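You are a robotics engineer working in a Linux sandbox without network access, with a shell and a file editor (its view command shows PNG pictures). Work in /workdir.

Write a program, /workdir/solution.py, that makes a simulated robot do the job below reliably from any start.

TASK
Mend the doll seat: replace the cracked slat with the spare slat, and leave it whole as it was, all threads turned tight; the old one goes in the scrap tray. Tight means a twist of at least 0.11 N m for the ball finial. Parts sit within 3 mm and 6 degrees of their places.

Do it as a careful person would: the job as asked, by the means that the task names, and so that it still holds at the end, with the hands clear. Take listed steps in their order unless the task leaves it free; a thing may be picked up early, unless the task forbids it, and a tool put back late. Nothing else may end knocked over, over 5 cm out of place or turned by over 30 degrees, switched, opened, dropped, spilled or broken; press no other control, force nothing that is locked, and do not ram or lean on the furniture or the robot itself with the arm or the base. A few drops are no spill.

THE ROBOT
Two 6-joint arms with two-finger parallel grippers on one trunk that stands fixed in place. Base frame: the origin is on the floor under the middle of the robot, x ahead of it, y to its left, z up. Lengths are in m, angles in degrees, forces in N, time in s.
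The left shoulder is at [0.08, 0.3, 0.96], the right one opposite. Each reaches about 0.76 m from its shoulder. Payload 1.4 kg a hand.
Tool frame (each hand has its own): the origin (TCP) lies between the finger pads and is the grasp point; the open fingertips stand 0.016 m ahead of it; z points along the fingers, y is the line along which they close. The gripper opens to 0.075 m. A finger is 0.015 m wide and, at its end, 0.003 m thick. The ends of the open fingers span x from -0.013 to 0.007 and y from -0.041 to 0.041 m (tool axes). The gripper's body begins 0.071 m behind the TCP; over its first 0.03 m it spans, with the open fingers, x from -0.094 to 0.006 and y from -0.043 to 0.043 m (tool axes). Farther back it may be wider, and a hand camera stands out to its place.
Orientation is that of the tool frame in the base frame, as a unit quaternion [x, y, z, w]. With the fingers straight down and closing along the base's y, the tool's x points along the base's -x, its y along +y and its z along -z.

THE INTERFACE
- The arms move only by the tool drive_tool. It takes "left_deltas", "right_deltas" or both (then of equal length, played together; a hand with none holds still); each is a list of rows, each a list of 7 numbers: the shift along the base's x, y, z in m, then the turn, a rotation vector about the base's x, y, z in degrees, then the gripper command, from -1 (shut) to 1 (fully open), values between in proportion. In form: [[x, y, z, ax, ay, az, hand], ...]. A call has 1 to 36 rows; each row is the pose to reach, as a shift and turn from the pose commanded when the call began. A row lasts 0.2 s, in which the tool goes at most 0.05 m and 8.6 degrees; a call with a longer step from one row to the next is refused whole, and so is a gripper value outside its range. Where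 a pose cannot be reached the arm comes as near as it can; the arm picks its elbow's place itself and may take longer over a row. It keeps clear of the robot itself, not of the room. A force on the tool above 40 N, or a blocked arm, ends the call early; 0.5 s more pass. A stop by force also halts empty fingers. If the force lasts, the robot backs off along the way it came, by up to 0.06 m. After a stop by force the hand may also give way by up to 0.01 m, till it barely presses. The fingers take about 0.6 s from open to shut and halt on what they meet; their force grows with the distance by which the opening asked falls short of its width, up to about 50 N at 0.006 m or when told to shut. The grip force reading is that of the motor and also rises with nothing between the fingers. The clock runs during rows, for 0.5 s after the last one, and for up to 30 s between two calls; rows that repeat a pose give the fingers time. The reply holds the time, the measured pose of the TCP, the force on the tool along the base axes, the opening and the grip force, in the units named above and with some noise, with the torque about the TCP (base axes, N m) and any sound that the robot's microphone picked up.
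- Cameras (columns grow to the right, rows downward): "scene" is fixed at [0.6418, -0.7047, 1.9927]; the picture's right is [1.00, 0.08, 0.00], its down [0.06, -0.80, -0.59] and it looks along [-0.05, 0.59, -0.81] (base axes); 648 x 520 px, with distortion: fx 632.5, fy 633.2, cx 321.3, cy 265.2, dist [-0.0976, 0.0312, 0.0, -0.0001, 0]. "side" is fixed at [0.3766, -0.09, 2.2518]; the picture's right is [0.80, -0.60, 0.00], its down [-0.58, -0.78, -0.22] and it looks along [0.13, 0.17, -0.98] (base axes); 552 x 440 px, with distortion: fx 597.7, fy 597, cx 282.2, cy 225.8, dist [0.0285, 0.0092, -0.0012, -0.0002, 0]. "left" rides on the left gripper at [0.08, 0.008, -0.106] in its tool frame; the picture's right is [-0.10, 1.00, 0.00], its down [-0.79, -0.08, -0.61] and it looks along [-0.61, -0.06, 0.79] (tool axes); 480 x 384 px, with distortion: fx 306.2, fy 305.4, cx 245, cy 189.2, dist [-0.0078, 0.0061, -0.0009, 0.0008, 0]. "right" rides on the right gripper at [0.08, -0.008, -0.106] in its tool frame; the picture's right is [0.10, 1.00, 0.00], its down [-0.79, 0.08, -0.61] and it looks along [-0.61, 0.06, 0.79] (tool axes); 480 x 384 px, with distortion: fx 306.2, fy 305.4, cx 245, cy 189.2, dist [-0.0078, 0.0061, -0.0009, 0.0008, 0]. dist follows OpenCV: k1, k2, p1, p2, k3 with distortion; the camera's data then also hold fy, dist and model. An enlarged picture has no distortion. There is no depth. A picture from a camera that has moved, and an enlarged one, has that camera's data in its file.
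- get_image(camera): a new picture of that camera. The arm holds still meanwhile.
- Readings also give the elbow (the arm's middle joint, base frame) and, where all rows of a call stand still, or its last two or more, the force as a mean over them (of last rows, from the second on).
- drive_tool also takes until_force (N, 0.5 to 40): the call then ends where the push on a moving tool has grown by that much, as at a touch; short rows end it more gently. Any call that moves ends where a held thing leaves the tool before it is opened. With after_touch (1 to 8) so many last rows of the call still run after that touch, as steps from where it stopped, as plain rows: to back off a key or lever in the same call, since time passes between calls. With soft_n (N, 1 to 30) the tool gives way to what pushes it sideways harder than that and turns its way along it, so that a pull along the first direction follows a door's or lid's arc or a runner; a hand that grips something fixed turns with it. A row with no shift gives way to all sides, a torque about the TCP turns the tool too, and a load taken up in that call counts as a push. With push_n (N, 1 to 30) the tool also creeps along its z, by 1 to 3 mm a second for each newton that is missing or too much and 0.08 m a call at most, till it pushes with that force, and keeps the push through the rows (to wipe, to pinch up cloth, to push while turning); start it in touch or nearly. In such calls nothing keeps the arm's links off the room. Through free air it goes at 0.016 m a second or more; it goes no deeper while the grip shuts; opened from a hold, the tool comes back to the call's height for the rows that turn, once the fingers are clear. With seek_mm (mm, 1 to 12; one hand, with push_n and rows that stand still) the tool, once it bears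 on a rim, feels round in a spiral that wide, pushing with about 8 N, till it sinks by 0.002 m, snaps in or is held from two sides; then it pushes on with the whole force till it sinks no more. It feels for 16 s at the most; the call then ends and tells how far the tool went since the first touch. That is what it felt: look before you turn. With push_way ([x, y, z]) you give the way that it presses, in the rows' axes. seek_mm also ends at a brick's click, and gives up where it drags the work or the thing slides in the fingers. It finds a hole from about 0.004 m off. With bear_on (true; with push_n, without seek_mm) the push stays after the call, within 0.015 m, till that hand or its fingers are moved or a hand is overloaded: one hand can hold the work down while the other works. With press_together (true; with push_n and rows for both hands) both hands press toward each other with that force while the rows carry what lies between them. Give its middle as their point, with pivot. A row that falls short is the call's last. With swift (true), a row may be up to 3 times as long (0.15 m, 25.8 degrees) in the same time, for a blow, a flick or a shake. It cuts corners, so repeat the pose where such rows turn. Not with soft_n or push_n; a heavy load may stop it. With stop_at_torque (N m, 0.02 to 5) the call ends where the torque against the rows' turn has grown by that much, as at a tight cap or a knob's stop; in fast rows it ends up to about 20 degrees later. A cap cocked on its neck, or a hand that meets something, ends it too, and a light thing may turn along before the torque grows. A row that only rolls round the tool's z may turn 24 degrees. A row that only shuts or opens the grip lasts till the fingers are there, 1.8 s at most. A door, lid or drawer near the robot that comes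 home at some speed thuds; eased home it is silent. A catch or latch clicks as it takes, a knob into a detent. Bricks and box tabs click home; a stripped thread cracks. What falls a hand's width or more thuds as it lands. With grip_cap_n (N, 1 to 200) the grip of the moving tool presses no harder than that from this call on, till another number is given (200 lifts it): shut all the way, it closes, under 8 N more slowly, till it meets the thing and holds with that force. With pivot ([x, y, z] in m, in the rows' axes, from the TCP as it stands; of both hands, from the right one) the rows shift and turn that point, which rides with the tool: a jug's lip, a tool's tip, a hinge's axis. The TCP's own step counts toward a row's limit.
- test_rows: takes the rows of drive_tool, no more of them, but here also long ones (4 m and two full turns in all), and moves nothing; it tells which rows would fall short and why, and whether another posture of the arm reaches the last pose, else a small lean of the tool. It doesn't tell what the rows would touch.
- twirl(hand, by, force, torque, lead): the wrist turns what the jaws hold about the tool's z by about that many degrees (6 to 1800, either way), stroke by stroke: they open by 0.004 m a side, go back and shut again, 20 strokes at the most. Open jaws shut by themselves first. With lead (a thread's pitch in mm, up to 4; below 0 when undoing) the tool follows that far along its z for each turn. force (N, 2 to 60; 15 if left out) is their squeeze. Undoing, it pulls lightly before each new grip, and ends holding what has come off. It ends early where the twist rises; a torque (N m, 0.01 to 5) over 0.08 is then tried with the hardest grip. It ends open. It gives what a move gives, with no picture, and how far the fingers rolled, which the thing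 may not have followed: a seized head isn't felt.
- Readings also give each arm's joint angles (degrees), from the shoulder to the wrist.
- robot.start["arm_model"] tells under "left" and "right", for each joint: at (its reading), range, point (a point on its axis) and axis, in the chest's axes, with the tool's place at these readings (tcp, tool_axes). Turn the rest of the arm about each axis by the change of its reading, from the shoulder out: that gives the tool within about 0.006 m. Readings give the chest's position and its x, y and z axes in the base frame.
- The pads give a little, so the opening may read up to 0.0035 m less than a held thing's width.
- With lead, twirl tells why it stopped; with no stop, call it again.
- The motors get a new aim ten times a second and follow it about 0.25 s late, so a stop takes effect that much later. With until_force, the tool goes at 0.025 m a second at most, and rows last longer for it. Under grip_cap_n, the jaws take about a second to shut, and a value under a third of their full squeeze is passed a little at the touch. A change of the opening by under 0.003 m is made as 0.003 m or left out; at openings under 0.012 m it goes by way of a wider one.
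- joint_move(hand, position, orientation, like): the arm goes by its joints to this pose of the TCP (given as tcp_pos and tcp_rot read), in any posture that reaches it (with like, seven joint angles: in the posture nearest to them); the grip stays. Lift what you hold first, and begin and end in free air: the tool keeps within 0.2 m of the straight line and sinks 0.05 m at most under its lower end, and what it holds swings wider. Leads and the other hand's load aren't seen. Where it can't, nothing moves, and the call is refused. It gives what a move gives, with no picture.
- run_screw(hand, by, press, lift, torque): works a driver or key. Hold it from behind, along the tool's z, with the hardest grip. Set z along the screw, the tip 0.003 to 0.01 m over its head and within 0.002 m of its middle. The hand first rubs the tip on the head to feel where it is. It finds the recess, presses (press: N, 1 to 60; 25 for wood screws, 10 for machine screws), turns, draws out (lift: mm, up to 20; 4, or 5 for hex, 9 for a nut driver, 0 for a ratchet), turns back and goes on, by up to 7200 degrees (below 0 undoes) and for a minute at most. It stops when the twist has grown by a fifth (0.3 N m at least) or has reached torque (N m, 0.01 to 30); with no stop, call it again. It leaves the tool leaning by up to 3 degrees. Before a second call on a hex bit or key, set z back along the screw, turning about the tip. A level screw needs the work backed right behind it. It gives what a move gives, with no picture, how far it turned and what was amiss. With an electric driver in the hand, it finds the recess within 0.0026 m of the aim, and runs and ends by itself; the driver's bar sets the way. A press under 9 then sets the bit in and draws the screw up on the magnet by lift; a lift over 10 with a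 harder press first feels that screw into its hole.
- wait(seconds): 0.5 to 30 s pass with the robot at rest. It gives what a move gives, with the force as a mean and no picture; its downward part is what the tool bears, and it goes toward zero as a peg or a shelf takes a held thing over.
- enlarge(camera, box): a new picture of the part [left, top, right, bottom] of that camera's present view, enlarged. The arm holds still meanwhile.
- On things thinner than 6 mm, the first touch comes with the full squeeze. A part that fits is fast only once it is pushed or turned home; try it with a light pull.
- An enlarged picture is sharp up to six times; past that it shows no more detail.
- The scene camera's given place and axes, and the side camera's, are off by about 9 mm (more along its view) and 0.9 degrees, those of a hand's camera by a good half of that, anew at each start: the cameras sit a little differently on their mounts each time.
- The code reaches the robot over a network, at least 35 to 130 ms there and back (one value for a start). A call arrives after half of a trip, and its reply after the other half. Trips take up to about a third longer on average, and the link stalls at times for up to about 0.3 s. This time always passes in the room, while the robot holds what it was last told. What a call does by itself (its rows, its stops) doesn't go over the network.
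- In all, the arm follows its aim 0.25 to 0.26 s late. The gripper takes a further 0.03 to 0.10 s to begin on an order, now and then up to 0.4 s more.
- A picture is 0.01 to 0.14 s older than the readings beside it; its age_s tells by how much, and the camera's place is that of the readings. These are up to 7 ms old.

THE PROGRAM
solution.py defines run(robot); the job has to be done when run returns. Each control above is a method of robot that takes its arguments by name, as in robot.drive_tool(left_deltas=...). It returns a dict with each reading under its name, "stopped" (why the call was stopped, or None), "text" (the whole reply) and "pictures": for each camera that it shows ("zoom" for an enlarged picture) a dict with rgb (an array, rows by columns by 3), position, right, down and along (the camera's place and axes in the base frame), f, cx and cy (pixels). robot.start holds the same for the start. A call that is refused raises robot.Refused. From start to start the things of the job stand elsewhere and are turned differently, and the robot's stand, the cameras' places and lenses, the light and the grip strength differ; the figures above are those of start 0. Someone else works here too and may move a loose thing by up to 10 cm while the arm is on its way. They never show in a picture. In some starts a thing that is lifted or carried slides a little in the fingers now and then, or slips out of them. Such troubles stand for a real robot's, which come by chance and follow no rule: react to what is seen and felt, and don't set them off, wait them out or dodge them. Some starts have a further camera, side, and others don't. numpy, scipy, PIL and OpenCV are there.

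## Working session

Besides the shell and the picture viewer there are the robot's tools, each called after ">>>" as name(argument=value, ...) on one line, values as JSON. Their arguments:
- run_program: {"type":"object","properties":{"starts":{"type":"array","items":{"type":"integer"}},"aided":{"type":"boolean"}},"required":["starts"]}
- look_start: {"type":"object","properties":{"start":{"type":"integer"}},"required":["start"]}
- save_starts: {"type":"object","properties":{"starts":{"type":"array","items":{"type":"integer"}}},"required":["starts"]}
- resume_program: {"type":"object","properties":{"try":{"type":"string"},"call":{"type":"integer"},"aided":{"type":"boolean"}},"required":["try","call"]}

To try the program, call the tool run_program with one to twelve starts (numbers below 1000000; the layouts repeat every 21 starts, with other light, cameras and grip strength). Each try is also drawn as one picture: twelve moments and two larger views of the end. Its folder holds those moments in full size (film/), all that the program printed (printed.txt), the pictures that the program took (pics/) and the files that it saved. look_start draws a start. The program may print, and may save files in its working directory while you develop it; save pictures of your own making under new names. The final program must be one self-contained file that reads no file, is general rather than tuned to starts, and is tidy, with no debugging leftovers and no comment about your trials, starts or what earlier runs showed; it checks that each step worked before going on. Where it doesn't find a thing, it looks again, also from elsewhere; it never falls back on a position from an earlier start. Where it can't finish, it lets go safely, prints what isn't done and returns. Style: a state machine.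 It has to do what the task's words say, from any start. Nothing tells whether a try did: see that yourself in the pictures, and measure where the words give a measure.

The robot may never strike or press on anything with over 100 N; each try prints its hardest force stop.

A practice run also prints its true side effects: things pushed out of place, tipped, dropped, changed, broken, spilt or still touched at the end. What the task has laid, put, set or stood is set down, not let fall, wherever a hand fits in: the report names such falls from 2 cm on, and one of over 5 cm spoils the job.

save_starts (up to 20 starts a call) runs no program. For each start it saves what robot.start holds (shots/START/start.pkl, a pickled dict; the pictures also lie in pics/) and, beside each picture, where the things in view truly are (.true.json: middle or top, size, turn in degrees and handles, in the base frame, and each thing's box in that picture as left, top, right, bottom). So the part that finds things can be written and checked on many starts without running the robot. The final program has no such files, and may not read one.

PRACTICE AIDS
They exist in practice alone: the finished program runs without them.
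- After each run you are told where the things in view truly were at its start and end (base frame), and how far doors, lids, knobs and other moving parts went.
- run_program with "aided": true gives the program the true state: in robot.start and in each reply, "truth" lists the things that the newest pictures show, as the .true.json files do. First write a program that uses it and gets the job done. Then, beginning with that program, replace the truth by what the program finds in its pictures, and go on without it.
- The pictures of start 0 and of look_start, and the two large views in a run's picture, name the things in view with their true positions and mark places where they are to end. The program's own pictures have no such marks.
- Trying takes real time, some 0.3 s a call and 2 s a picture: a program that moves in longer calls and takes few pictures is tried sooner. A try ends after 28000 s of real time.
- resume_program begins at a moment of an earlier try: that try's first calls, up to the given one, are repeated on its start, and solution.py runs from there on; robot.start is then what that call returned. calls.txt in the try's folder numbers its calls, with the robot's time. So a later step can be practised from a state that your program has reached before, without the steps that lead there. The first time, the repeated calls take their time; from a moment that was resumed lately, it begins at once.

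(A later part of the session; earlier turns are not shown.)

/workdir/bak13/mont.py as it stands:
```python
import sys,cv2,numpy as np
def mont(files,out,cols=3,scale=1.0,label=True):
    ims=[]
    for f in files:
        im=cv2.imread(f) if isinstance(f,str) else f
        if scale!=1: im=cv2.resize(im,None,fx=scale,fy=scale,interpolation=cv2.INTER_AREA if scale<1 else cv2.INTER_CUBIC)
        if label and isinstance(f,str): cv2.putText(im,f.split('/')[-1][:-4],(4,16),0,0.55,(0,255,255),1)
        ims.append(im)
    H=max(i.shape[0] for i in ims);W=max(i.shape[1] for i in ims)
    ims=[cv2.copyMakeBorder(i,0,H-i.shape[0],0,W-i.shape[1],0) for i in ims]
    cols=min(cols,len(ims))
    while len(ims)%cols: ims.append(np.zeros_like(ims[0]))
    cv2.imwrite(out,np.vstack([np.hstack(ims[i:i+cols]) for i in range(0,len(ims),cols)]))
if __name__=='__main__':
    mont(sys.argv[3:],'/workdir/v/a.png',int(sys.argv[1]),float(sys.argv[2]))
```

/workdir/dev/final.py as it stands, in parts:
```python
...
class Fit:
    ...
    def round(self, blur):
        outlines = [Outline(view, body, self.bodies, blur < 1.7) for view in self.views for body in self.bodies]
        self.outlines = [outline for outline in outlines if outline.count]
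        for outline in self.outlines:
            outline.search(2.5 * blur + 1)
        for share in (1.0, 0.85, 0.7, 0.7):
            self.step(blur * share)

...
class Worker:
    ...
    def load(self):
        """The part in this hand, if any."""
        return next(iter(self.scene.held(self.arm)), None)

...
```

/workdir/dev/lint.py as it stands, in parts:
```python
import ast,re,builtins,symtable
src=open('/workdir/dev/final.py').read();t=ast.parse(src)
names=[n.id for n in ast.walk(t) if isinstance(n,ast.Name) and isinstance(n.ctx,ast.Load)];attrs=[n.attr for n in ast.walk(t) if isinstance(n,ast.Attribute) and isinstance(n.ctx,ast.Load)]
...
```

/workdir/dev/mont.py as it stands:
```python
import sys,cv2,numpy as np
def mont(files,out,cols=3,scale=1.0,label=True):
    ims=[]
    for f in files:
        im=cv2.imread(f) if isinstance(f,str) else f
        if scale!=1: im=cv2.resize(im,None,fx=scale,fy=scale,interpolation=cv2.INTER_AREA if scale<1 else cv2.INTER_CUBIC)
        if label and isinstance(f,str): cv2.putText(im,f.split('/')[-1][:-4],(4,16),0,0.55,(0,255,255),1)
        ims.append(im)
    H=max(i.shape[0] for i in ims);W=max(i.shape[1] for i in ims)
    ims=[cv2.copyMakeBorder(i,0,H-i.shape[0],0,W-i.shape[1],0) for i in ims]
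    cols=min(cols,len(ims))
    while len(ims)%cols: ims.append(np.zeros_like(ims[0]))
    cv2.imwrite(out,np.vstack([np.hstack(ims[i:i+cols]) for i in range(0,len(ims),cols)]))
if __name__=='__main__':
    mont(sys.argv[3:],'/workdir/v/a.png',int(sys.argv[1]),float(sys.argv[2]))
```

View /workdir/runs/071_start69/film.png

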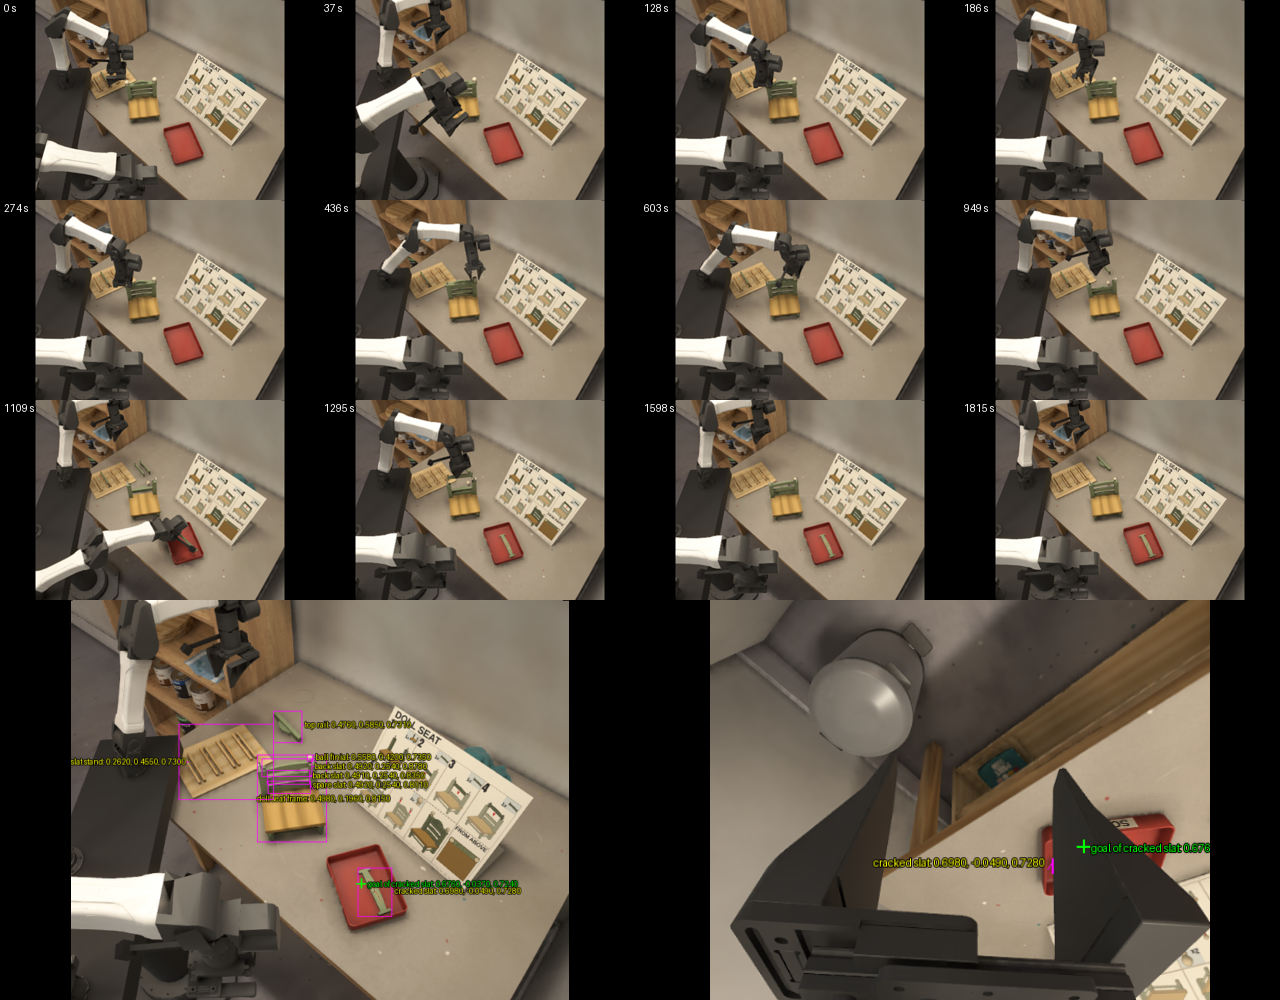

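View /workdir/runs/071_start68/film.png

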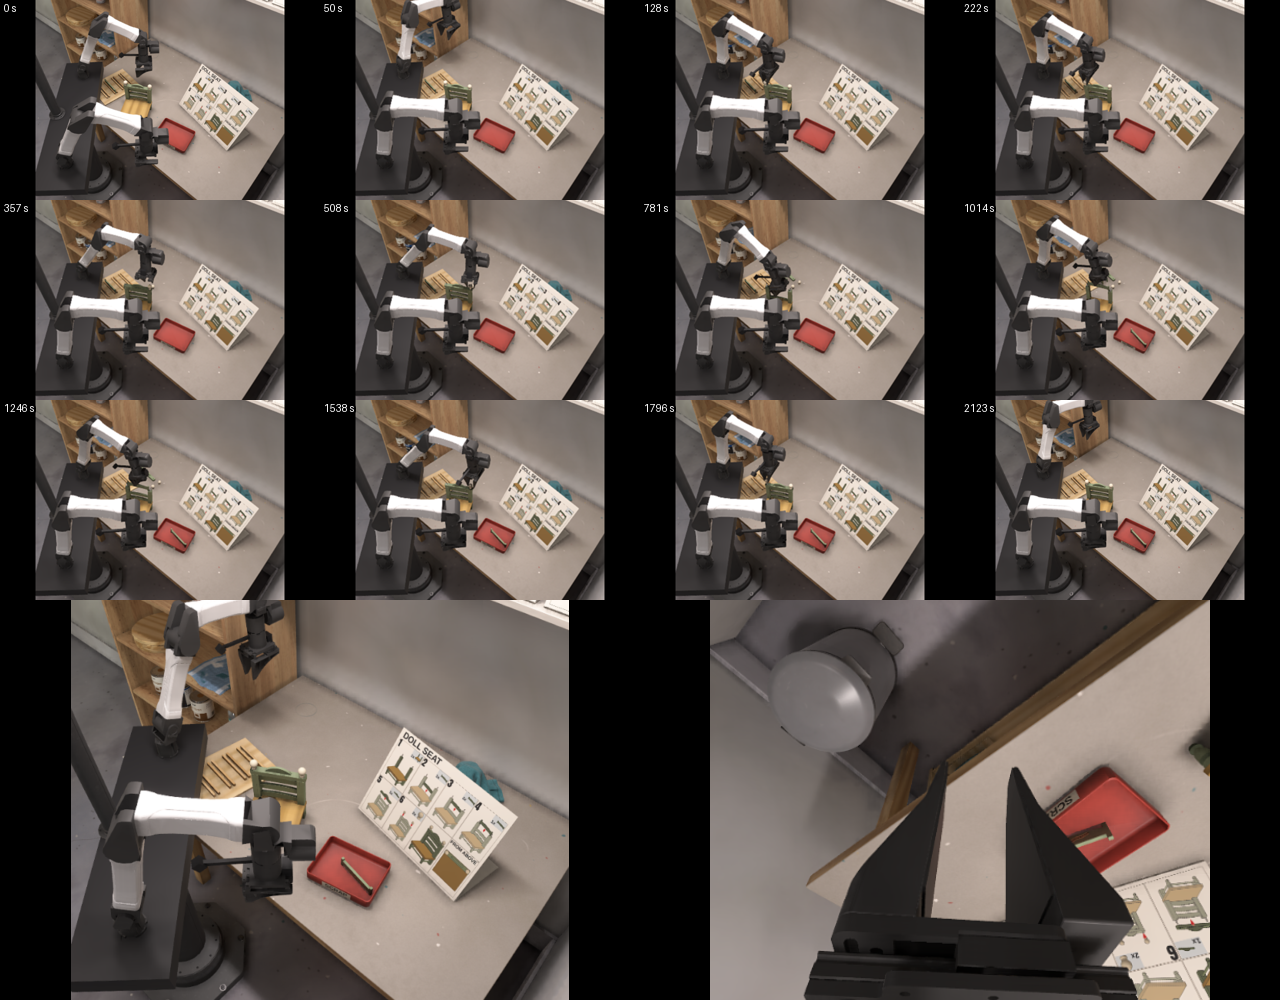

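```bash
cd /workdir/runs/071_start69; grep -v "s drive_tool$\|s get_image$\|s enlarge$\|s joint_move$\|s test_rows$" calls.txt | head -20 | cut -c1-200; ls pics | wc -l; python3 - <<'E'
import glob,json,numpy as np
T={int(l.split()[0]):l.split()[1] for l in open('calls.txt') if l[0].isdigit()}
for f in sorted(glob.glob('pics/*_left.json'),key=lambda f:int(f[5:].split('_')[0])):
    n=int(f[5:].split('_')[0]);d=json.load(open(f))
    if float(T.get(n,0))>1290: print(n,T.get(n),(np.array(d['position'])*100).round().astype(int).tolist(),end=' | ')
E
```

```text
740
757 1291.7 [35, 25, 96] | 760 1293.9 [35, 25, 93] | 762 1296.2 [35, 25, 90] | 766 1299.5 [35, 25, 90] | 769 1302.3 [35, 25, 93] | 774 1306.6 [38, 64, 106] | 776 1307.1 [40, 64, 86] | 783 1313.5 [40, 64, 87] | 785 1315.4 [39, 64, 83] | 792 1323.2 [39, 64, 83] | 794 1325.8 [39, 64, 83] | 796 1329.4 [39, 64, 86] | 801 1334.0 [35, 25, 106] | 803 1335.8 [35, 25, 103] | 804 1341.5 [35, 25, 102] | 813 1351.5 [35, 25, 102] | 817 1355.7 [35, 25, 102] | 819 1356.8 [35, 25, 100] | 828 1365.7 [35, 25, 100] | 834 1372.3 [35, 25, 100] | 838 1376.7 [35, 25, 99] | 842 1385.0 [36, 25, 99] | 846 1389.4 [35, 25, 96] | 848 1391.3 [35, 25, 93] | 852 1394.8 [35, 25, 92] | 855 1397.9 [35, 25, 96] | 860 1401.4 [42, 66, 106] | 862 1404.0 [43, 66, 87] | 864 1406.0 [43, 66, 86] | 866 1408.1 [43, 66, 83] | 873 1413.5 [43, 66, 83] | 880 1418.7 [43, 66, 84] | 888 1425.0 [43, 66, 83] | 890 1427.0 [43, 66, 83] | 892 1429.1 [43, 66, 86] | 897 1432.2 [35, 26, 106] | 899 1434.3 [35, 25, 103] | 900 1435.3 [35, 25, 103] | 904 1437.8 [35, 25, 102] | 911 1444.8 [35, 25, 102] | 913 1446.8 [35, 25, 100] | 922 1462.0 [35, 25, 100] | 931 1477.7 [35, 25, 100] | 940 1489.0 [35, 25, 100] | 949 1499.2 [35, 25, 100] | 959 1508.0 [35, 25, 100] | 963 1514.5 [35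, 25, 99] | 967 1519.3 [35, 25, 99] | 971 1527.7 [35, 25, 98] | 973 1531.2 [35, 25, 99] | 977 1536.2 [33, 25, 95] | 979 1540.6 [33, 25, 96] | 983 1545.1 [32, 25, 89] | 985 1548.2 [33, 25, 89] | 989 1554.4 [33, 24, 89] | 992 1559.0 [33, 24, 92] | 997 1568.5 [39, 36, 107] | 999 1569.4 [40, 35, 86] | 1006 1583.4 [40, 35, 87] | 1008 1584.4 [39, 35, 84] | 1015 1602.8 [39, 35, 84] | 1021 1609.9 [39, 35, 84] | 1035 1658.4 [24, 48, 108] | 1038 1661.0 [27, 58, 113] | 1041 1664.1 [25, 45, 113] | 1044 1666.8 [23, 24, 113] | 1047 1669.3 [32, 15, 112] | 1050 1672.4 [43, 37, 113] | 1053 1675.5 [38, 46, 112] | 1056 1677.9 [40, 59, 115] | 1059 1681.0 [37, 32, 112] | 1062 1683.4 [44, 7, 115] | 1065 1686.5 [31, 15, 112] | 1068 1688.8 [41, 16, 111] | 1092 1722.9 [37, 35, 105] | 1094 1725.4 [37, 35, 85] | 1101 1739.3 [37, 35, 84] | 1103 1743.2 [36, 35, 84] | 1110 1754.6 [36, 35, 84] | 1112 1758.1 [36, 35, 82] | 1120 1761.7 [36, 35, 82] | 1127 1775.5 [37, 35, 81] | 1134 1780.8 [36, 35, 82] | 1139 1786.8 [36, 35, 81] | 1141 1788.3 [36, 35, 84] | 
```

```bash
cd /workdir/dev; cat > pm.py <<'E'
# pm.py run cols calls...  raw pictures of a clean run
import sys,cv2,glob;sys.path.insert(0,'/workdir/dev')
from mont import mont
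ims=[]
for n in sys.argv[3:]:
    f=glob.glob(f'/workdir/runs/{sys.argv[1]}/pics/{int(n):03d}_*.png')[0];i=cv2.resize(cv2.imread(f),(480,384))[:300].copy();cv2.putText(i,n,(4,16),0,.55,(0,255,255),1);ims.append(i)
mont(ims,'/workdir/v/a.png',int(sys.argv[2]))
E
python3 pm.py 071_start69 4 892 913 949 959 963 967 971 973 977 979 983 985 989 992 1008 1021
```

```text
(no output)
```

View /workdir/v/a.png

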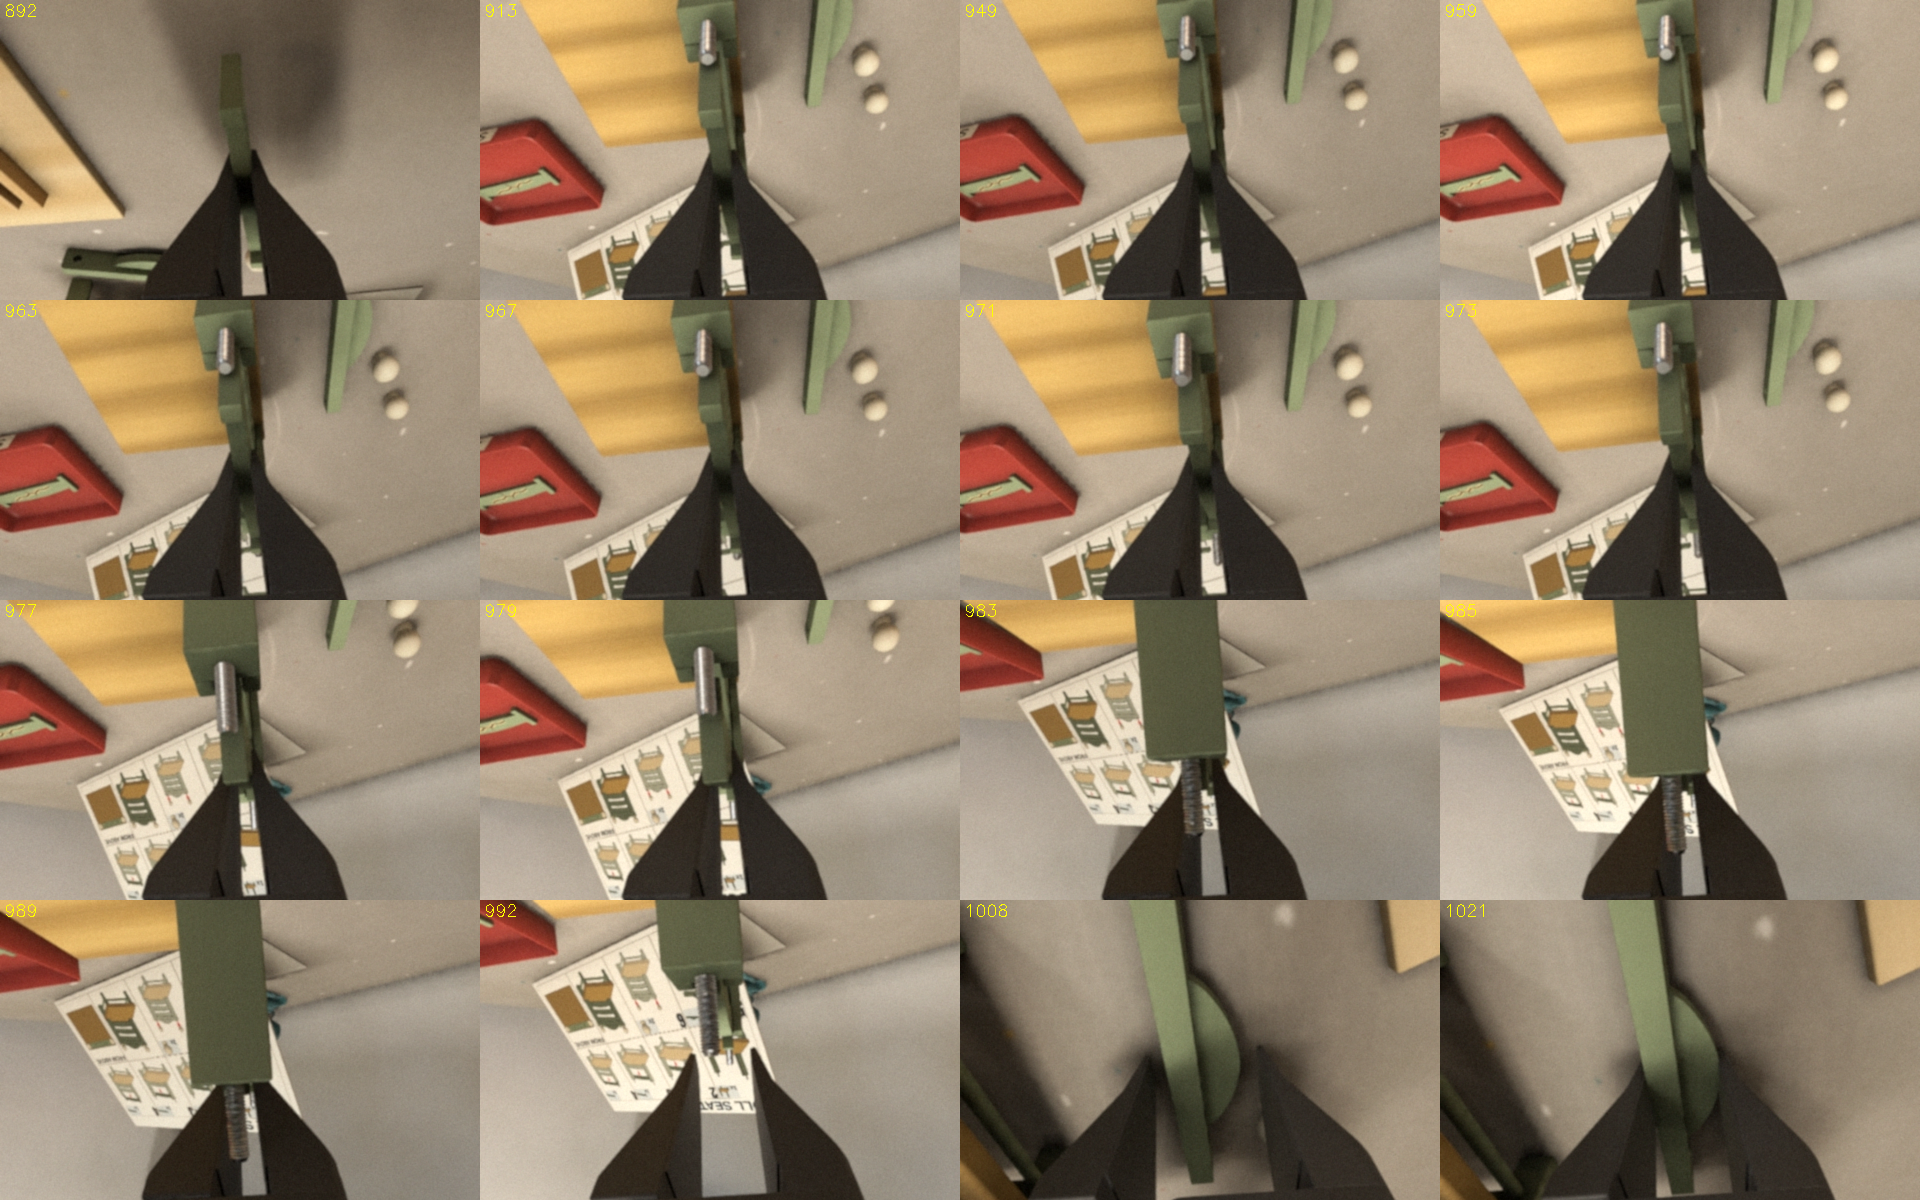

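```bash
cd /workdir/runs/071_start69; python3 - <<'E'
import glob,json,numpy as np
T={int(l.split()[0]):l.split()[1] for l in open('calls.txt') if l[0].isdigit()}
for f in sorted(glob.glob('pics/*_left.json'),key=lambda f:int(f[5:].split('_')[0])):
    n=int(f[5:].split('_')[0]);d=json.load(open(f))
    if 620<float(T.get(n,0))<760: print(n,T.get(n),(np.array(d['position'])*100).round().astype(int).tolist(),end=' | ')
E
sed -n '956,994p' calls.txt | tr '\n' ';'; cd /workdir/dev; python3 pm.py 071_start69 4 960 961 964 965 968 969 974 975 980 981 986 987
```

```text
299 622.9 [53, 38, 98] | 306 644.1 [53, 38, 99] | 311 658.3 [53, 38, 98] | 313 660.9 [53, 38, 98] | 319 667.6 [52, 38, 98] | 324 681.1 [52, 38, 98] | 330 685.4 [53, 39, 98] | 337 695.0 [53, 39, 98] | 342 699.6 [52, 38, 98] | 348 710.6 [52, 38, 98] | 353 712.1 [52, 38, 98] | 356 714.7 [48, 15, 98] | 357 716.5 [48, 15, 98] | 359 717.9 [48, 15, 98] | 364 726.3 [53, 39, 98] | 367 728.4 [43, 24, 98] | 368 728.5 [43, 24, 98] | 370 730.2 [43, 24, 98] | 374 736.2 [53, 39, 98] | 381 746.2 [53, 39, 99] | 388 753.2 [53, 39, 99] | 392 757.5 [49, 15, 98] | 393 757.6 [49, 15, 98] | 395 759.7 [49, 15, 98] | 956 1505.8 s drive_tool;957 1506.8 s drive_tool;958 1507.9 s drive_tool;959 1508.0 s get_image;960 1509.8 s drive_tool;961 1511.4 s drive_tool;962 1512.5 s drive_tool;963 1514.5 s drive_tool;964 1514.6 s get_image;965 1517.2 s drive_tool;966 1518.0 s joint_move;967 1519.3 s drive_tool;968 1520.5 s drive_tool;969 1522.8 s drive_tool;970 1526.8 s drive_tool;971 1527.7 s joint_move;972 1528.9 s drive_tool;973 1531.2 s drive_tool;974 1532.8 s drive_tool;975 1533.7 s joint_move;976 1535.3 s drive_tool;977 1536.2 s joint_move;978 1536.3 s get_image;979 1540.6 s drive_tool;980 1541.4 s joint_move;981 1541.6 s get_image;982 1544.2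 s drive_tool;983 1545.1 s joint_move;984 1545.2 s get_image;985 1548.2 s drive_tool;986 1549.1 s joint_move;987 1549.2 s get_image;988 1553.5 s drive_tool;989 1554.4 s joint_move;990 1554.5 s get_image;991 1558.2 s drive_tool;992 1559.0 s joint_move;993 1559.1 s get_image;994 1562.2 s drive_tool;Traceback (most recent call last):
  File "/workdir/dev/pm.py", line 6, in <module>
    f=glob.glob(f'/workdir/runs/{sys.argv[1]}/pics/{int(n):03d}_*.png')[0];i=cv2.resize(cv2.imread(f),(480,384))[:300].copy();cv2.putText(i,n,(4,16),0,.55,(0,255,255),1);ims.append(i)
      ~~~~~~~~~~~~~~~~~~~~~~~~~~~~~~~~~~~~~~~~~~~~~~~~~~~~~~~~~~~~~~~~~^^^
IndexError: list index out of range
```

View /workdir/v/a.png

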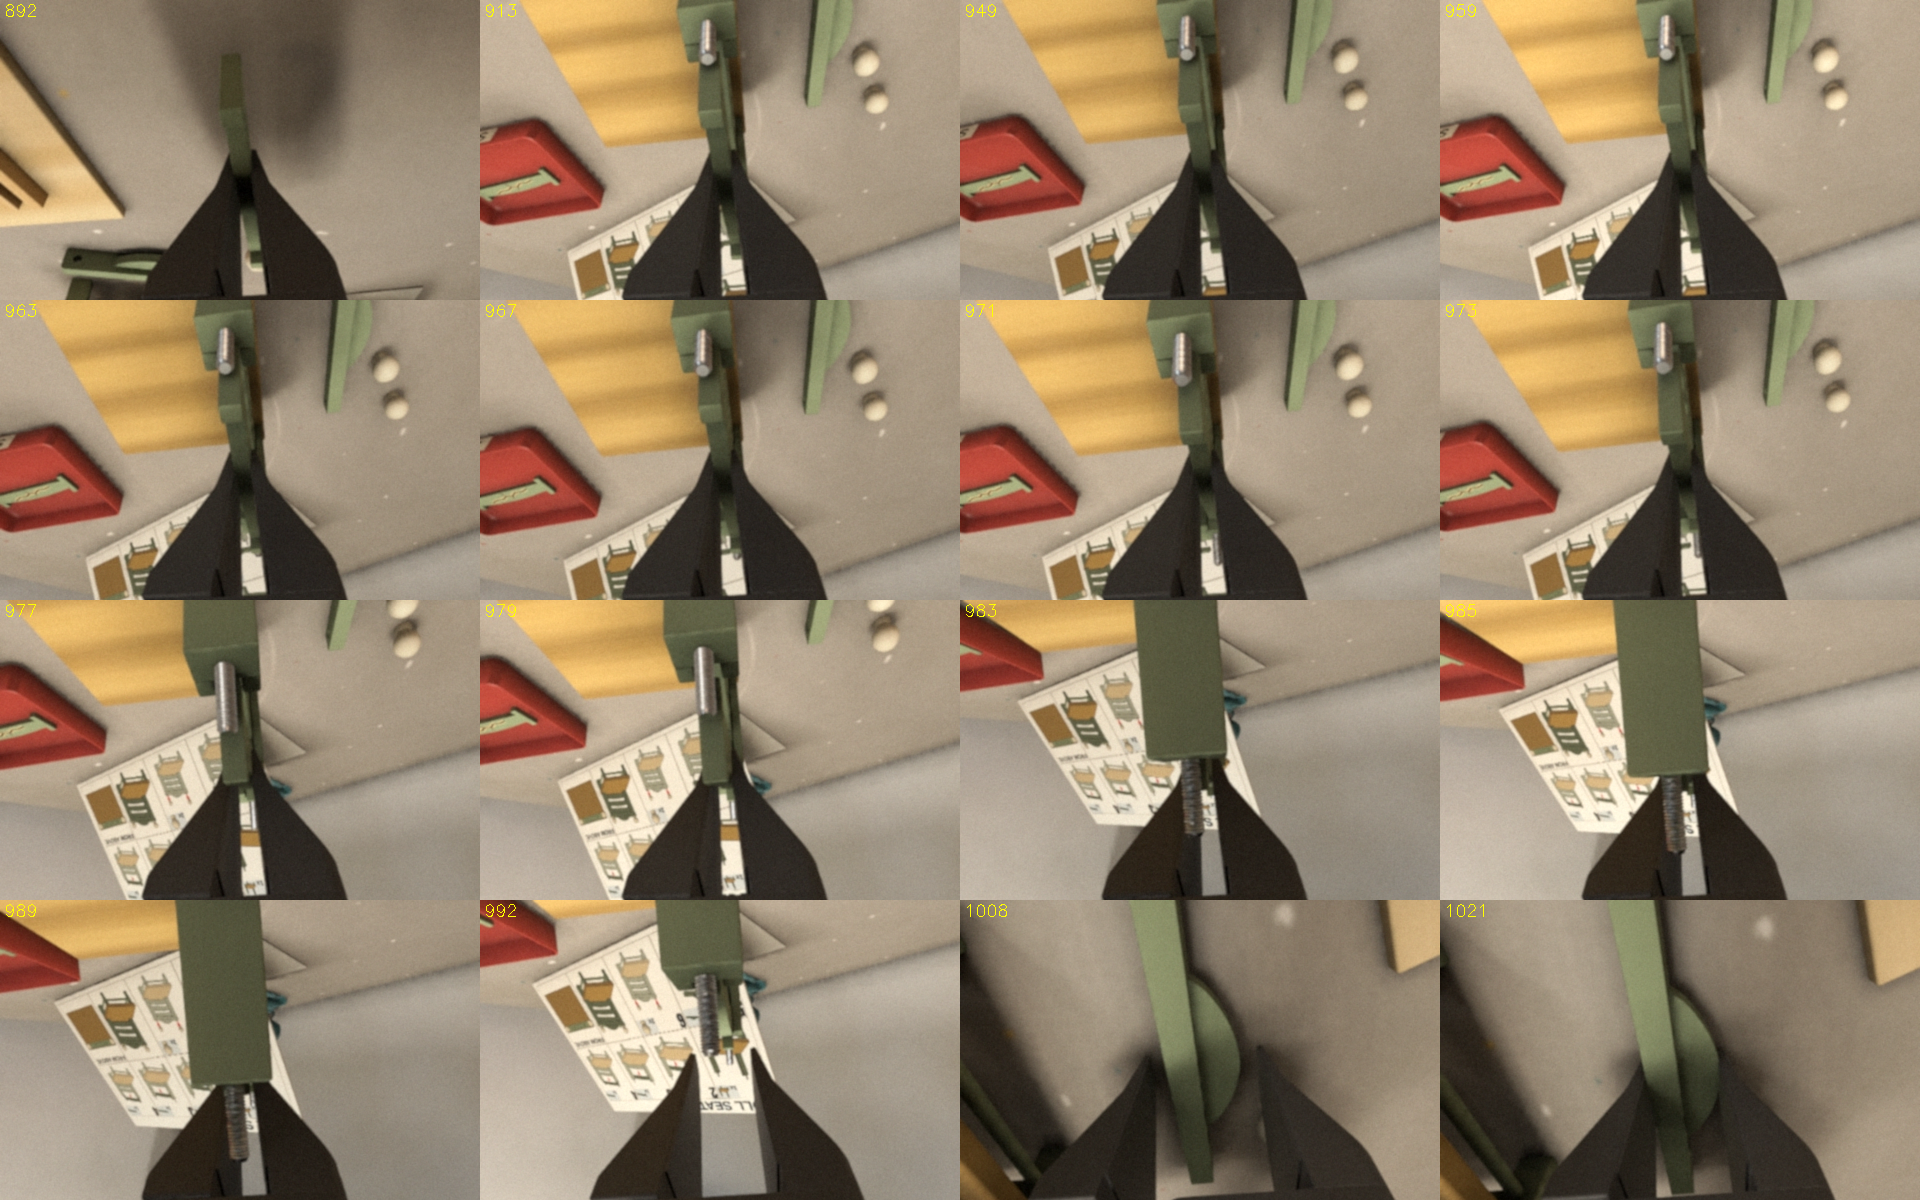

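```bash
cd /workdir/runs/071_start69; ls pics | grep png | sort -n | awk -F_ '$1>=352 && $1<=470 || $1>=958 && $1<=992' | tr '\n' ' '; cd /workdir/dev; python3 - <<'E'
import glob,json,numpy as np
for f in sorted(glob.glob('/workdir/runs/071_start69/pics/*_left.json'),key=lambda f:int(f.split('/')[-1].split('_')[0])):
    n=int(f.split('/')[-1].split('_')[0]);d=json.load(open(f))
    if 395<n<500: print(n,(np.array(d['position'])*100).round().astype(int).tolist(),end=' | ')
E
```

```text
353_left.png 356_left.png 357_left.png 358_zoom.png 359_left.png 360_zoom.png 364_left.png 367_left.png 368_left.png 369_zoom.png 370_left.png 371_zoom.png 374_left.png 381_left.png 388_left.png 392_left.png 393_left.png 394_zoom.png 395_left.png 396_zoom.png 398_left.png 399_zoom.png 405_left.png 407_left.png 408_left.png 409_zoom.png 411_left.png 413_left.png 418_left.png 421_left.png 425_left.png 428_left.png 430_left.png 437_left.png 439_left.png 441_left.png 457_left.png 461_left.png 464_left.png 467_left.png 470_left.png 959_left.png 960_zoom.png 961_zoom.png 963_left.png 964_zoom.png 965_zoom.png 967_left.png 968_zoom.png 969_zoom.png 971_left.png 973_left.png 974_zoom.png 975_zoom.png 977_left.png 979_left.png 980_zoom.png 981_zoom.png 983_left.png 985_left.png 989_left.png 992_left.png 398 [49, 15, 99] | 405 [43, 41, 102] | 407 [44, 41, 82] | 408 [44, 41, 82] | 411 [45, 41, 81] | 413 [44, 41, 81] | 418 [43, 40, 80] | 421 [43, 41, 83] | 425 [34, 24, 106] | 428 [35, 25, 102] | 430 [35, 25, 99] | 437 [35, 25, 99] | 439 [35, 25, 99] | 441 [34, 25, 102] | 457 [24, 49, 108] | 461 [27, 58, 113] | 464 [25, 45, 113] | 467 [23, 24, 113] | 470 [32, 15, 113] | 473 [43, 36, 113] | 476 [38, 46, 112] | 479 [40, 60, 115] | 482 [37, 32, 112] | 485 [44, 7, 115] | 489 [31, 15, 112] | 492 [41, 16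, 111] | 
```

```bash
cd /workdir/dev; python3 pm.py 071_start69 4 437 439 441 464 960 961 964 965 968 969 974 975
```

```text
(no output)
```

View /workdir/v/a.png

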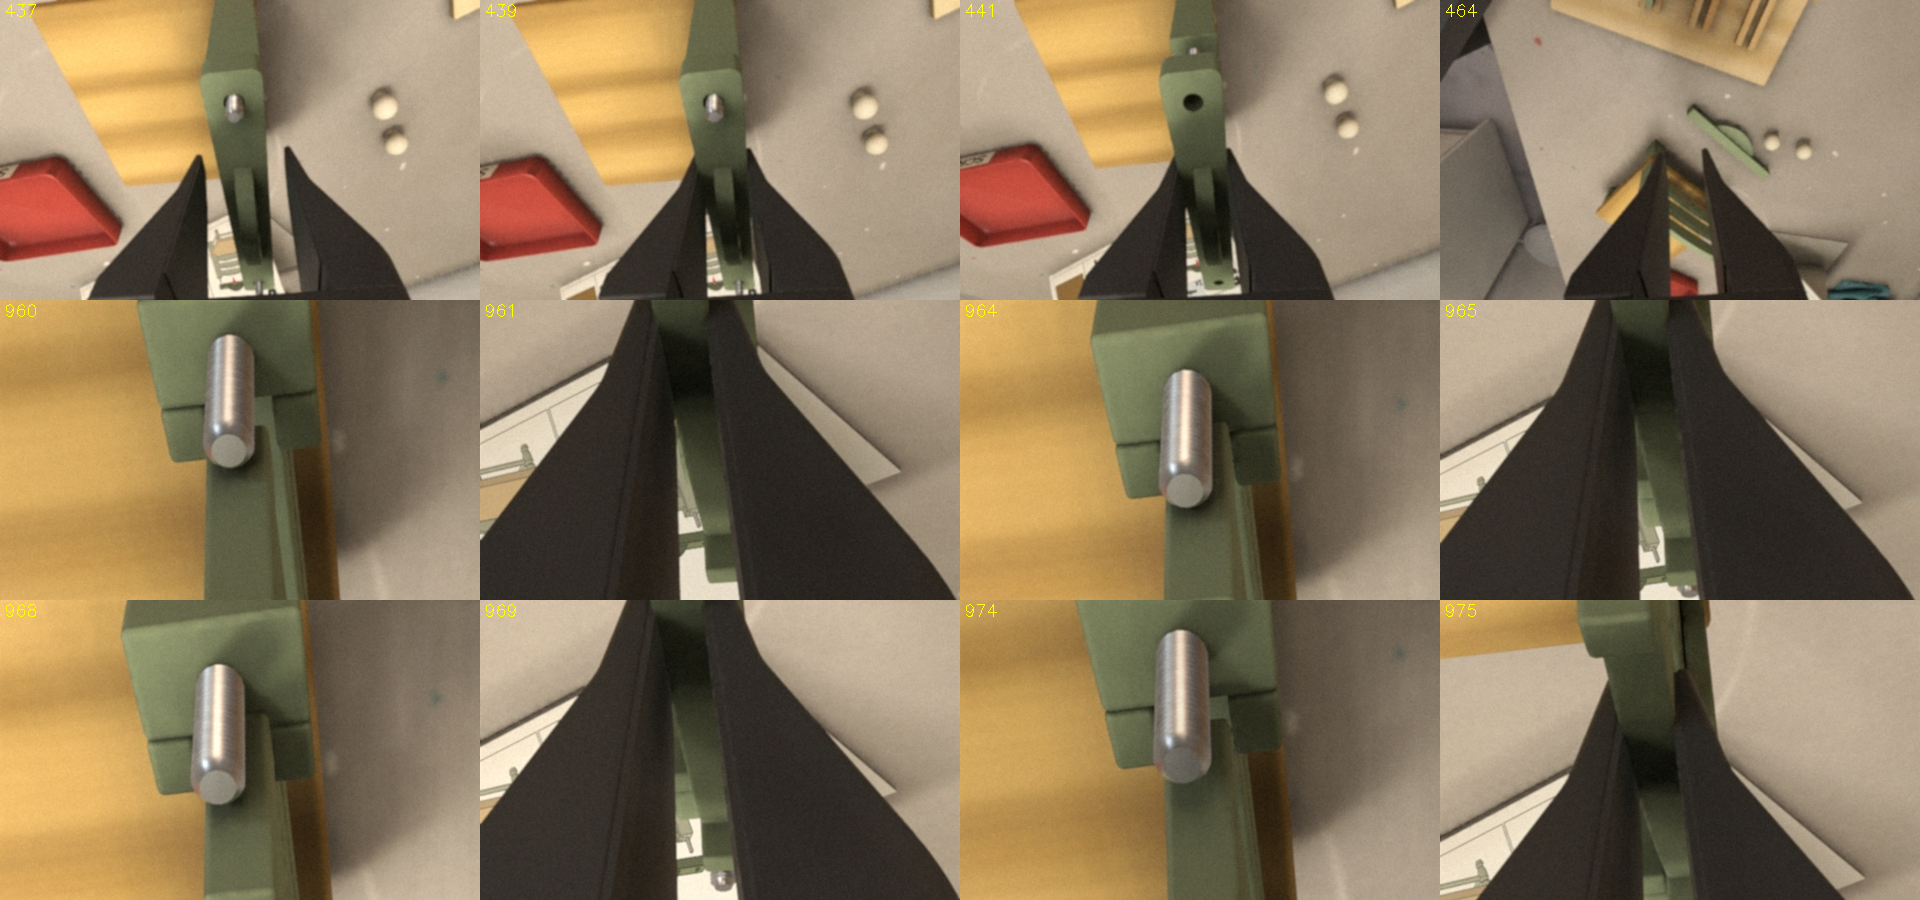

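```bash
cd /workdir/runs; grep -h " inspect \[" 06[89]_start*/log.txt | cut -c14-170 | tr -d "'(),"; for d in 06[89]_start*; do grep -h " home \[" $d/log.txt | awk '{gsub(/[\[\]]/," ");printf "%d/%.0f ",$5,$7}'; echo; done | head -24
```

```text
[spare  176 176 -0.59 middle 182 183 0.11 top sl 96 96 0.43 top ra 73 73 0.48 left f 10 10 2.0 right  40 41 1.2
[spare  185 186 -0.7 middle 190 190 -0.31 top sl 92 92 0.84 top ra 60 61 0.82 left f 17 17 1.23 right  40 42 1.
[spare  167 169 -0.39 middle 171 171 -0.51 top sl 86 86 0.58 top ra 76 78 0.21 left f 10 11 0.79 right  46 48 0
[spare  154 154 -1.41 middle 163 163 -0.3 top sl 80 80 -0.19 top ra 73 74 0.07 left f 0 0 0.0 right  55 61 0.56
[spare  176 179 0.39 middle 177 177 -0.03 top sl 91 91 0.89 top ra 62 69 1.63 left f 38 43 1.61 right  24 28 1.
[spare  169 171 -0.49 middle 173 173 -2.37 top sl 94 95 0.87 top ra 65 76 1.46 left f 16 19 1.66 right  41 45 1
[spare  181 181 0.96 middle 177 177 -1.65 top sl 92 93 0.6 top ra 65 66 1.11 left f 21 23 1.77 right  32 34 1.8
[spare  183 184 0.75 middle 183 184 0.75 top sl 93 93 0.87 top ra 62 62 1.15 left f 24 27 1.76 right  31 33 1.9
[spare  172 174 0.57 middle 172 172 0.13 top sl 88 88 0.6 top ra 67 68 1.24 left f 29 32 1.65 right  36 40 1.86
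[spare  168 168 -0.36 middle 164 164 -0.32 top sl 89 89 0.48 top ra 73 76 0.43 left f 30 32 1.09 right  39 40 0
[spare  177 179 -0.39 middle 177 177 -0.42 top sl 99 99 1.24 top ra 61 61 0.93 left f 13 13 1.49 right  44 45 0
[spare  173 176 0.26 middle 178 178 -0.95 top sl 91 91 0.38 top ra 60 66 1.07 left f 35 39 1.44 right  22 26 1.
[spare  186 186 0.89 middle 184 184 0.8 top sl 94 94 1.11 top ra 55 55 1.11 left f 21 23 1.9 right  30 32 2.11
[spare  170 173 0.78 middle 172 173 0.53 top sl 88 88 1.64 top ra 58 73 1.9 left f 25 29 2.39 right  36 40 2.36
[spare  180 181 0.16 middle 175 175 0.18 top sl 92 92 0.42 top ra 60 60 1.02 left f 31 33 1.24 right  41 43 1.4
[spare  170 172 0.69 middle 171 171 0.09 top sl 90 90 0.56 top ra 78 80 0.93 left f 31 35 1.28 right  38 40 1.3
[spare  176 178 0.78 middle 178 178 -0.08 top sl 90 90 0.93 top ra 69 75 1.12 left f 34 39 1.5 right  33 35 1.3
[spare  150 150 -0.6 middle 149 149 -0.09 top sl 82 82 0.04 top ra 62 63 -0.16 left f 0 0 0.0 right  62 63 1.0
[spare  163 167 0.62 middle 168 169 -0.74 top sl 85 88 0.76 top ra 76 87 0.8 left f 30 36 1.71 right  30 38 1.4
[spare  170 174 0.69 middle 173 173 -0.57 top sl 94 94 0.53 top ra 67 68 0.97 left f 35 37 1.46 right  30 31 1.
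[spare  170 170 -0.31 middle 177 177 0.4 top sl 92 92 0.91 top ra 67 67 0.86 left f 29 29 1.71 right  36 38 1.7
[spare  163 163 -0.58 middle 182 182 0.18 top sl 89 89 0.48 top ra 72 72 0.31 left f 10 12 0.98 right  48 51 1.
59/0 32/-0 4/-0 0/0 23/-0 2/0 0/0 1/0 0/0 2/0 2/-0 
61/-1 34/0 5/-1 2/-0 24/0 3/-0 -1/0 2/-0 0/0 2/0 1/0 

77/-5 68/1 33/-0 3/0 1/0 24/0 23/-1 1/0 -4/2 2/1 3/0 3/0 2/-0 
59/-0 32/-0 4/0 0/1 25/-0 2/0 0/0 1/0 0/0 2/0 1/-0 
58/0 29/-0 3/0 0/1 26/0 4/-0 0/0 0/-0 0/0 4/1 4/1 
60/0 32/-1 3/0 1/0 29/-0 2/-1 -1/-0 3/-0 0/0 4/1 4/1 
62/-0 33/-0 6/0 1/1 29/0 3/-0 2/-0 2/0 2/-0 2/0 2/0 
63/-0 36/-0 7/-0 2/-0 1/0 36/-0 6/-1 1/-0 4/-1 -1/-0 4/0 1/0 
60/-0 32/-0 4/0 0/0 28/-0 5/-1 0/-1 3/-0 0/-0 5/0 1/-0 
69/-1 42/-0 14/-1 7/-1 7/-1 6/-1 6/-1 25/-0 3/-0 0/-0 2/-0 0/-0 1/0 1/0 
61/-0 33/-0 5/-0 5/-0 28/-0 3/-0 -2/0 4/-0 2/-0 3/-0 0/-0 
59/-0 31/-0 2/-0 0/-0 30/0 2/-0 0/0 5/0 1/-0 0/-0 0/-0 
54/-0 27/0 2/0 0/1 26/0 26/0 4/-1 -4/1 0/0 0/-0 2/0 1/-0 
60/-0 34/-0 6/0 0/0 24/-0 3/-0 0/-1 2/-0 0/-0 2/1 0/-0 
66/-0 38/-1 10/-0 2/-0 0/0 26/0 4/-0 0/0 3/0 0/0 2/-0 1/-0 
61/-0 34/-0 5/-0 0/0 27/0 1/-0 0/-0 1/-1 0/-0 2/0 1/-0 
60/-0 33/-0 4/-0 0/-0 36/0 8/-0 3/-0 0/-0 2/-1 -1/-1 2/0 1/-0 
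65/0 37/-1 8/0 0/0 -1/0 29/0 4/-0 0/-0 4/-0 -1/0 2/1 1/-0 
59/1 31/0 1/0 -1/1 30/-0 2/-0 -1/0 4/0 0/1 2/1 1/-0 
63/0 36/-0 6/-1 0/-0 27/-0 5/-1 0/-0 3/-0 0/-0 1/1 0/-0 
61/-0 34/-0 4/-0 0/0 24/0 1/-0 -1/-0 2/0 0/0 4/0 0/-0 
57/0 30/-0 3/0 0/1 29/0 5/-1 0/-0 1/0 0/-0 3/1 1/-0 
61/0 32/-0 3/0 -1/1 29/-0 3/-0 0/0 2/-0 0/0 1/0 0/-0 
```

```bash
cd /workdir/dev; cat t31.py; cat t57.py; cat e31.py e32.py
```

```text
import sys,pickle,time
exec(open('/tmp/sol_t31.py').read())
def note(*a): pass
def log(*a): pass
from ortho import things,get
class Fake:
    class Refused(Exception): pass
    def __init__(s,n): s.start=pickle.load(open(f'/workdir/shots/{n}/start.pkl','rb'))
def permits(arm,tools):
    sg=1 if arm.side=='left' else -1
    return all(arm.room(t)>2 and np.hypot(t[0,3]-.06,t[1,3]-.3*sg)>(.157 if sg*azimuth(arm,t[:3,3])<35 else .225) for t in tools)
Arm.permits=permits
def take(w,part,grip): w.arm.body.place(part.world@grip);w.hold(part)
def set_down(w,part,place): w.aloft(place@part.grip);part.place(place);w.scene.put_aside(part)
def fly(w,goal): w.aloft(goal);w.arm.body.place(goal)
def home(w,part,h=None): w.scene.put_home(part);part.tight=True
def unscrew(w,f): p,a,b=w.sweep(f);assert b-a>=30;take(w,f,ball_grip(b-heading(f.world),p))
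def slide(w,place): w.scene.seat.place(place)
def tray(w,s): s.hang(SCRAPPED,None,None)
nop=lambda *a,**k:None
for k,f in dict(take=take,take_over=take,set_down=set_down,fly=fly,slide_home=home,start_thread=home,unscrew=unscrew,slide_seat=slide,lay_in_tray=tray,lift=nop,measure=nop,withdraw=nop,rest=nop,enter=nop,perch=nop,draw_out=nop,face_seat=nop,examine=lambda w,p:setattr(p,'unsure',False)).items(): setattr(Worker,k,f)
def inspect(j): j.inspected=True
Job.inspect=inspect
def world(n,crack):
    j=Job(Fake(n));sc=j.scene;T=things(n)
    for b,k in((sc.seat,'top rail'),(sc.stand,'slat stand'),(sc.tray,'scrap')):
        t=get(T,k);b.place(on_table(*t.get('centre',t.get('top'))[:2],t['yaw']),None,b.sigma);b.known=True
    sc.spare.place(sc.stand.world@shift(0,-.03,.009));sc.spare.known=True;j.seat_place=sc.seat.world
    sc.finials.sort(key=lambda part: np.linalg.norm(part.world[:3, 3] - j.left.arm.chain.points[0]))
    j.cracked=sc.slats[crack];sc.spare.home=j.cracked.home;return j
def short(st): return st[0].__name__[:4]+''.join(':'+''.join(w[0] for w in a.name.split()) for a in st[1:])
def play(n,crack,rng=None,verbose=False):
    j=world(n,crack);sc=j.scene;seq=[];when=rng.integers(0,12) if rng else -1;k=0;what=None
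    while (st:=j.next_step()) and len(seq)<70:
        if j.left.load:
            if k==when:
                p=j.left.load
                for _ in range(99):
                    c=sc.seat.world[:2,3]*(u:=rng.random())+(1-u)*carry(sc.stand.world,[0,.2,0])[:2]+rng.normal(0,.06,2)
                    F=on_table(*c,rng.uniform(0,360))@p.kind.lying
                    if clearance([Body(F,p.shape)],[t for t in sc.things if t is not p])>.003 and clearance([Body(F,p.shape)],[Body(sc.seat.world,[block((-82,82),(-131,13),(0,60),WOOD)])])>0: break
                p.place(F);sc.put_aside(p);seq=['DROP'];what=p.name,c.round(2),round(np.hypot(c[0]-.06,c[1]-.3),2),round(1e3*clearance([p],[t for t in sc.things if t is not p],.1));k+=1;continue
            k+=1
        seq.append(short(st))
        try: st[0](*st[1:])
        except Trouble as e: return False,what,seq,e
    return st is None,what,seq,None
if __name__=='__main__':
  if sys.argv[1]=='plain':
    for n in range(21):
        t=time.time();ok,_,seq,e=play(n,0);print(n,ok,len(seq),e,round(time.time()-t),seq[-3:] if not ok else '',flush=True)
  else:
    for i in range(int(sys.argv[1]),int(sys.argv[2])):
        rng=np.random.default_rng(i);ok,what,seq,e=play(i%21,0,rng);print(i,ok,what,' '.join(seq[1:7]),e or '',flush=True)
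exec(open('t31.py').read().split("if __name__")[0])
out=[];RNG=[0]
def sd(w,part,place):
    L=inverse(w.scene.stand.world)
    if part.kind is FINIALS:
        out.append(f"park{(carry(L,place[:3,3])[:2]*1e3).round().astype(int).tolist()}t{round(tilt(place))}")
        if not upright(place):
            w.aloft(place@part.grip);b=carry(place,BALL);part.place(about_ball(b,turn(z=foot_heading(place)+180+RNG[0].normal(0,12))@turn(y=max(RNG[0].choice([74,90]),tilt(place)-RNG[0].uniform(5,50)))));w.scene.put_aside(part);return
    set_down(w,part,place)
Worker.set_down=sd
def tk(w,part,grip):
    if part.kind is FINIALS: out.append(f"take t{round(tilt(grip))} p{round(np.arcsin(-grip[2,0])/DEG)}")
    take(w,part,grip)
Worker.take=tk
def trial(i):
    rng=RNG[0]=np.random.default_rng(i);j=world(i%21,2);sc=j.scene;done=False;k=0;what=None
    while (st:=j.next_step()) and k<70:
        k+=1
        if not done and st[0].__name__=='fetch' and st[1] is sc.finials[i%2]:
            done=True;p=st[1];out.clear()
            for _ in range(200):
                a=rng.uniform(0,6.28);c=p.world[:2,3]+rng.uniform(.04,.1)*np.array([np.cos(a),np.sin(a)]);inv=rng.random()<.5
                F=about_ball([*c,TABLE+BALL_RADIUS+STAND_TOP*sc.on_stand(on_table(*c))],turn(z=rng.uniform(0,360))@turn(y=180 if inv else rng.choice([74,90])))
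                if clearance([Body(F,p.shape)],[t for t in sc.things if t is not p])>-.0005 and sc.may_rest(p,F) and carry(inverse(sc.stand.world),F[:3,3])[0]>-.15: break
            p.place(F);sc.put_aside(p);what='inv' if inv else 'lie',(carry(inverse(sc.stand.world),F[:3,3])[:2]*1e3).round().astype(int).tolist(),round(float(np.hypot(c[0]-.06,c[1]-.3)),2),round(1e3*clearance([p],[t for t in sc.things if t is not p and t is not sc.stand],.1))
        try: st[0](*st[1:])
        except Trouble as e: return False,what,e
    return st is None,what,''
for i in range(int(sys.argv[1]),int(sys.argv[2]),2):
    t=time.time();r=trial(i);print(i,*r,len(out),*out[:6],round(time.time()-t),flush=True)
def run(robot):
    j=restore(robot);w=j.left;arm=w.arm;scene=j.scene;part=w.load;JOB[0]=j;home=w.home_for(part)
    for trial in range(TRIALS):
        try:
            log('TRIAL',trial)
            w.perch(part,home)
            arm.move(raised(arm.tool, 0.012), speed=0.02)
            w.look(blur=12.0);tr(j.link,'finial','frame')
        except Trouble as e: log('TROUBLE',e);print(e);break
def run(robot):
    j=restore(robot);w=j.left;arm=w.arm;scene=j.scene;part=w.load;JOB[0]=j;home=w.home_for(part)
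    def probe(tag):
        log(tag,(arm.tool[:3,3]*1e3).round(),'lag',arm.lag[:,1]/DEG,'ahead',(arm.aim-arm.motors())/DEG,'mm/deg',arm.forward(arm.joints())[1][2,1]*DEG*1e3)
        m0=arm.motors();aim=m0+arm.lag.mean(0);aim[1]=m0[1]
        for sg,n in ((1,9),(-1,16),(1,14)):
            out=[]
            for k in range(n):
                aim=aim+np.eye(6)[1]*sg*0.45*DEG;arm.send([aim]*2);m=arm.motors()
                out.append('%.2f/%.2f/%.0f'%((aim-m)[1]/DEG,(m-m0)[1]/DEG,arm.reading('force')[2]))
            log('  ',sg,' '.join(out),(m-m0)/DEG)
        arm.relax()
    w.travel(lambda: w.tool_for(part, raised(scene.seat.world@home,0.05)), scene.seat)
    probe('far')
    w.rest();probe('rest')
```

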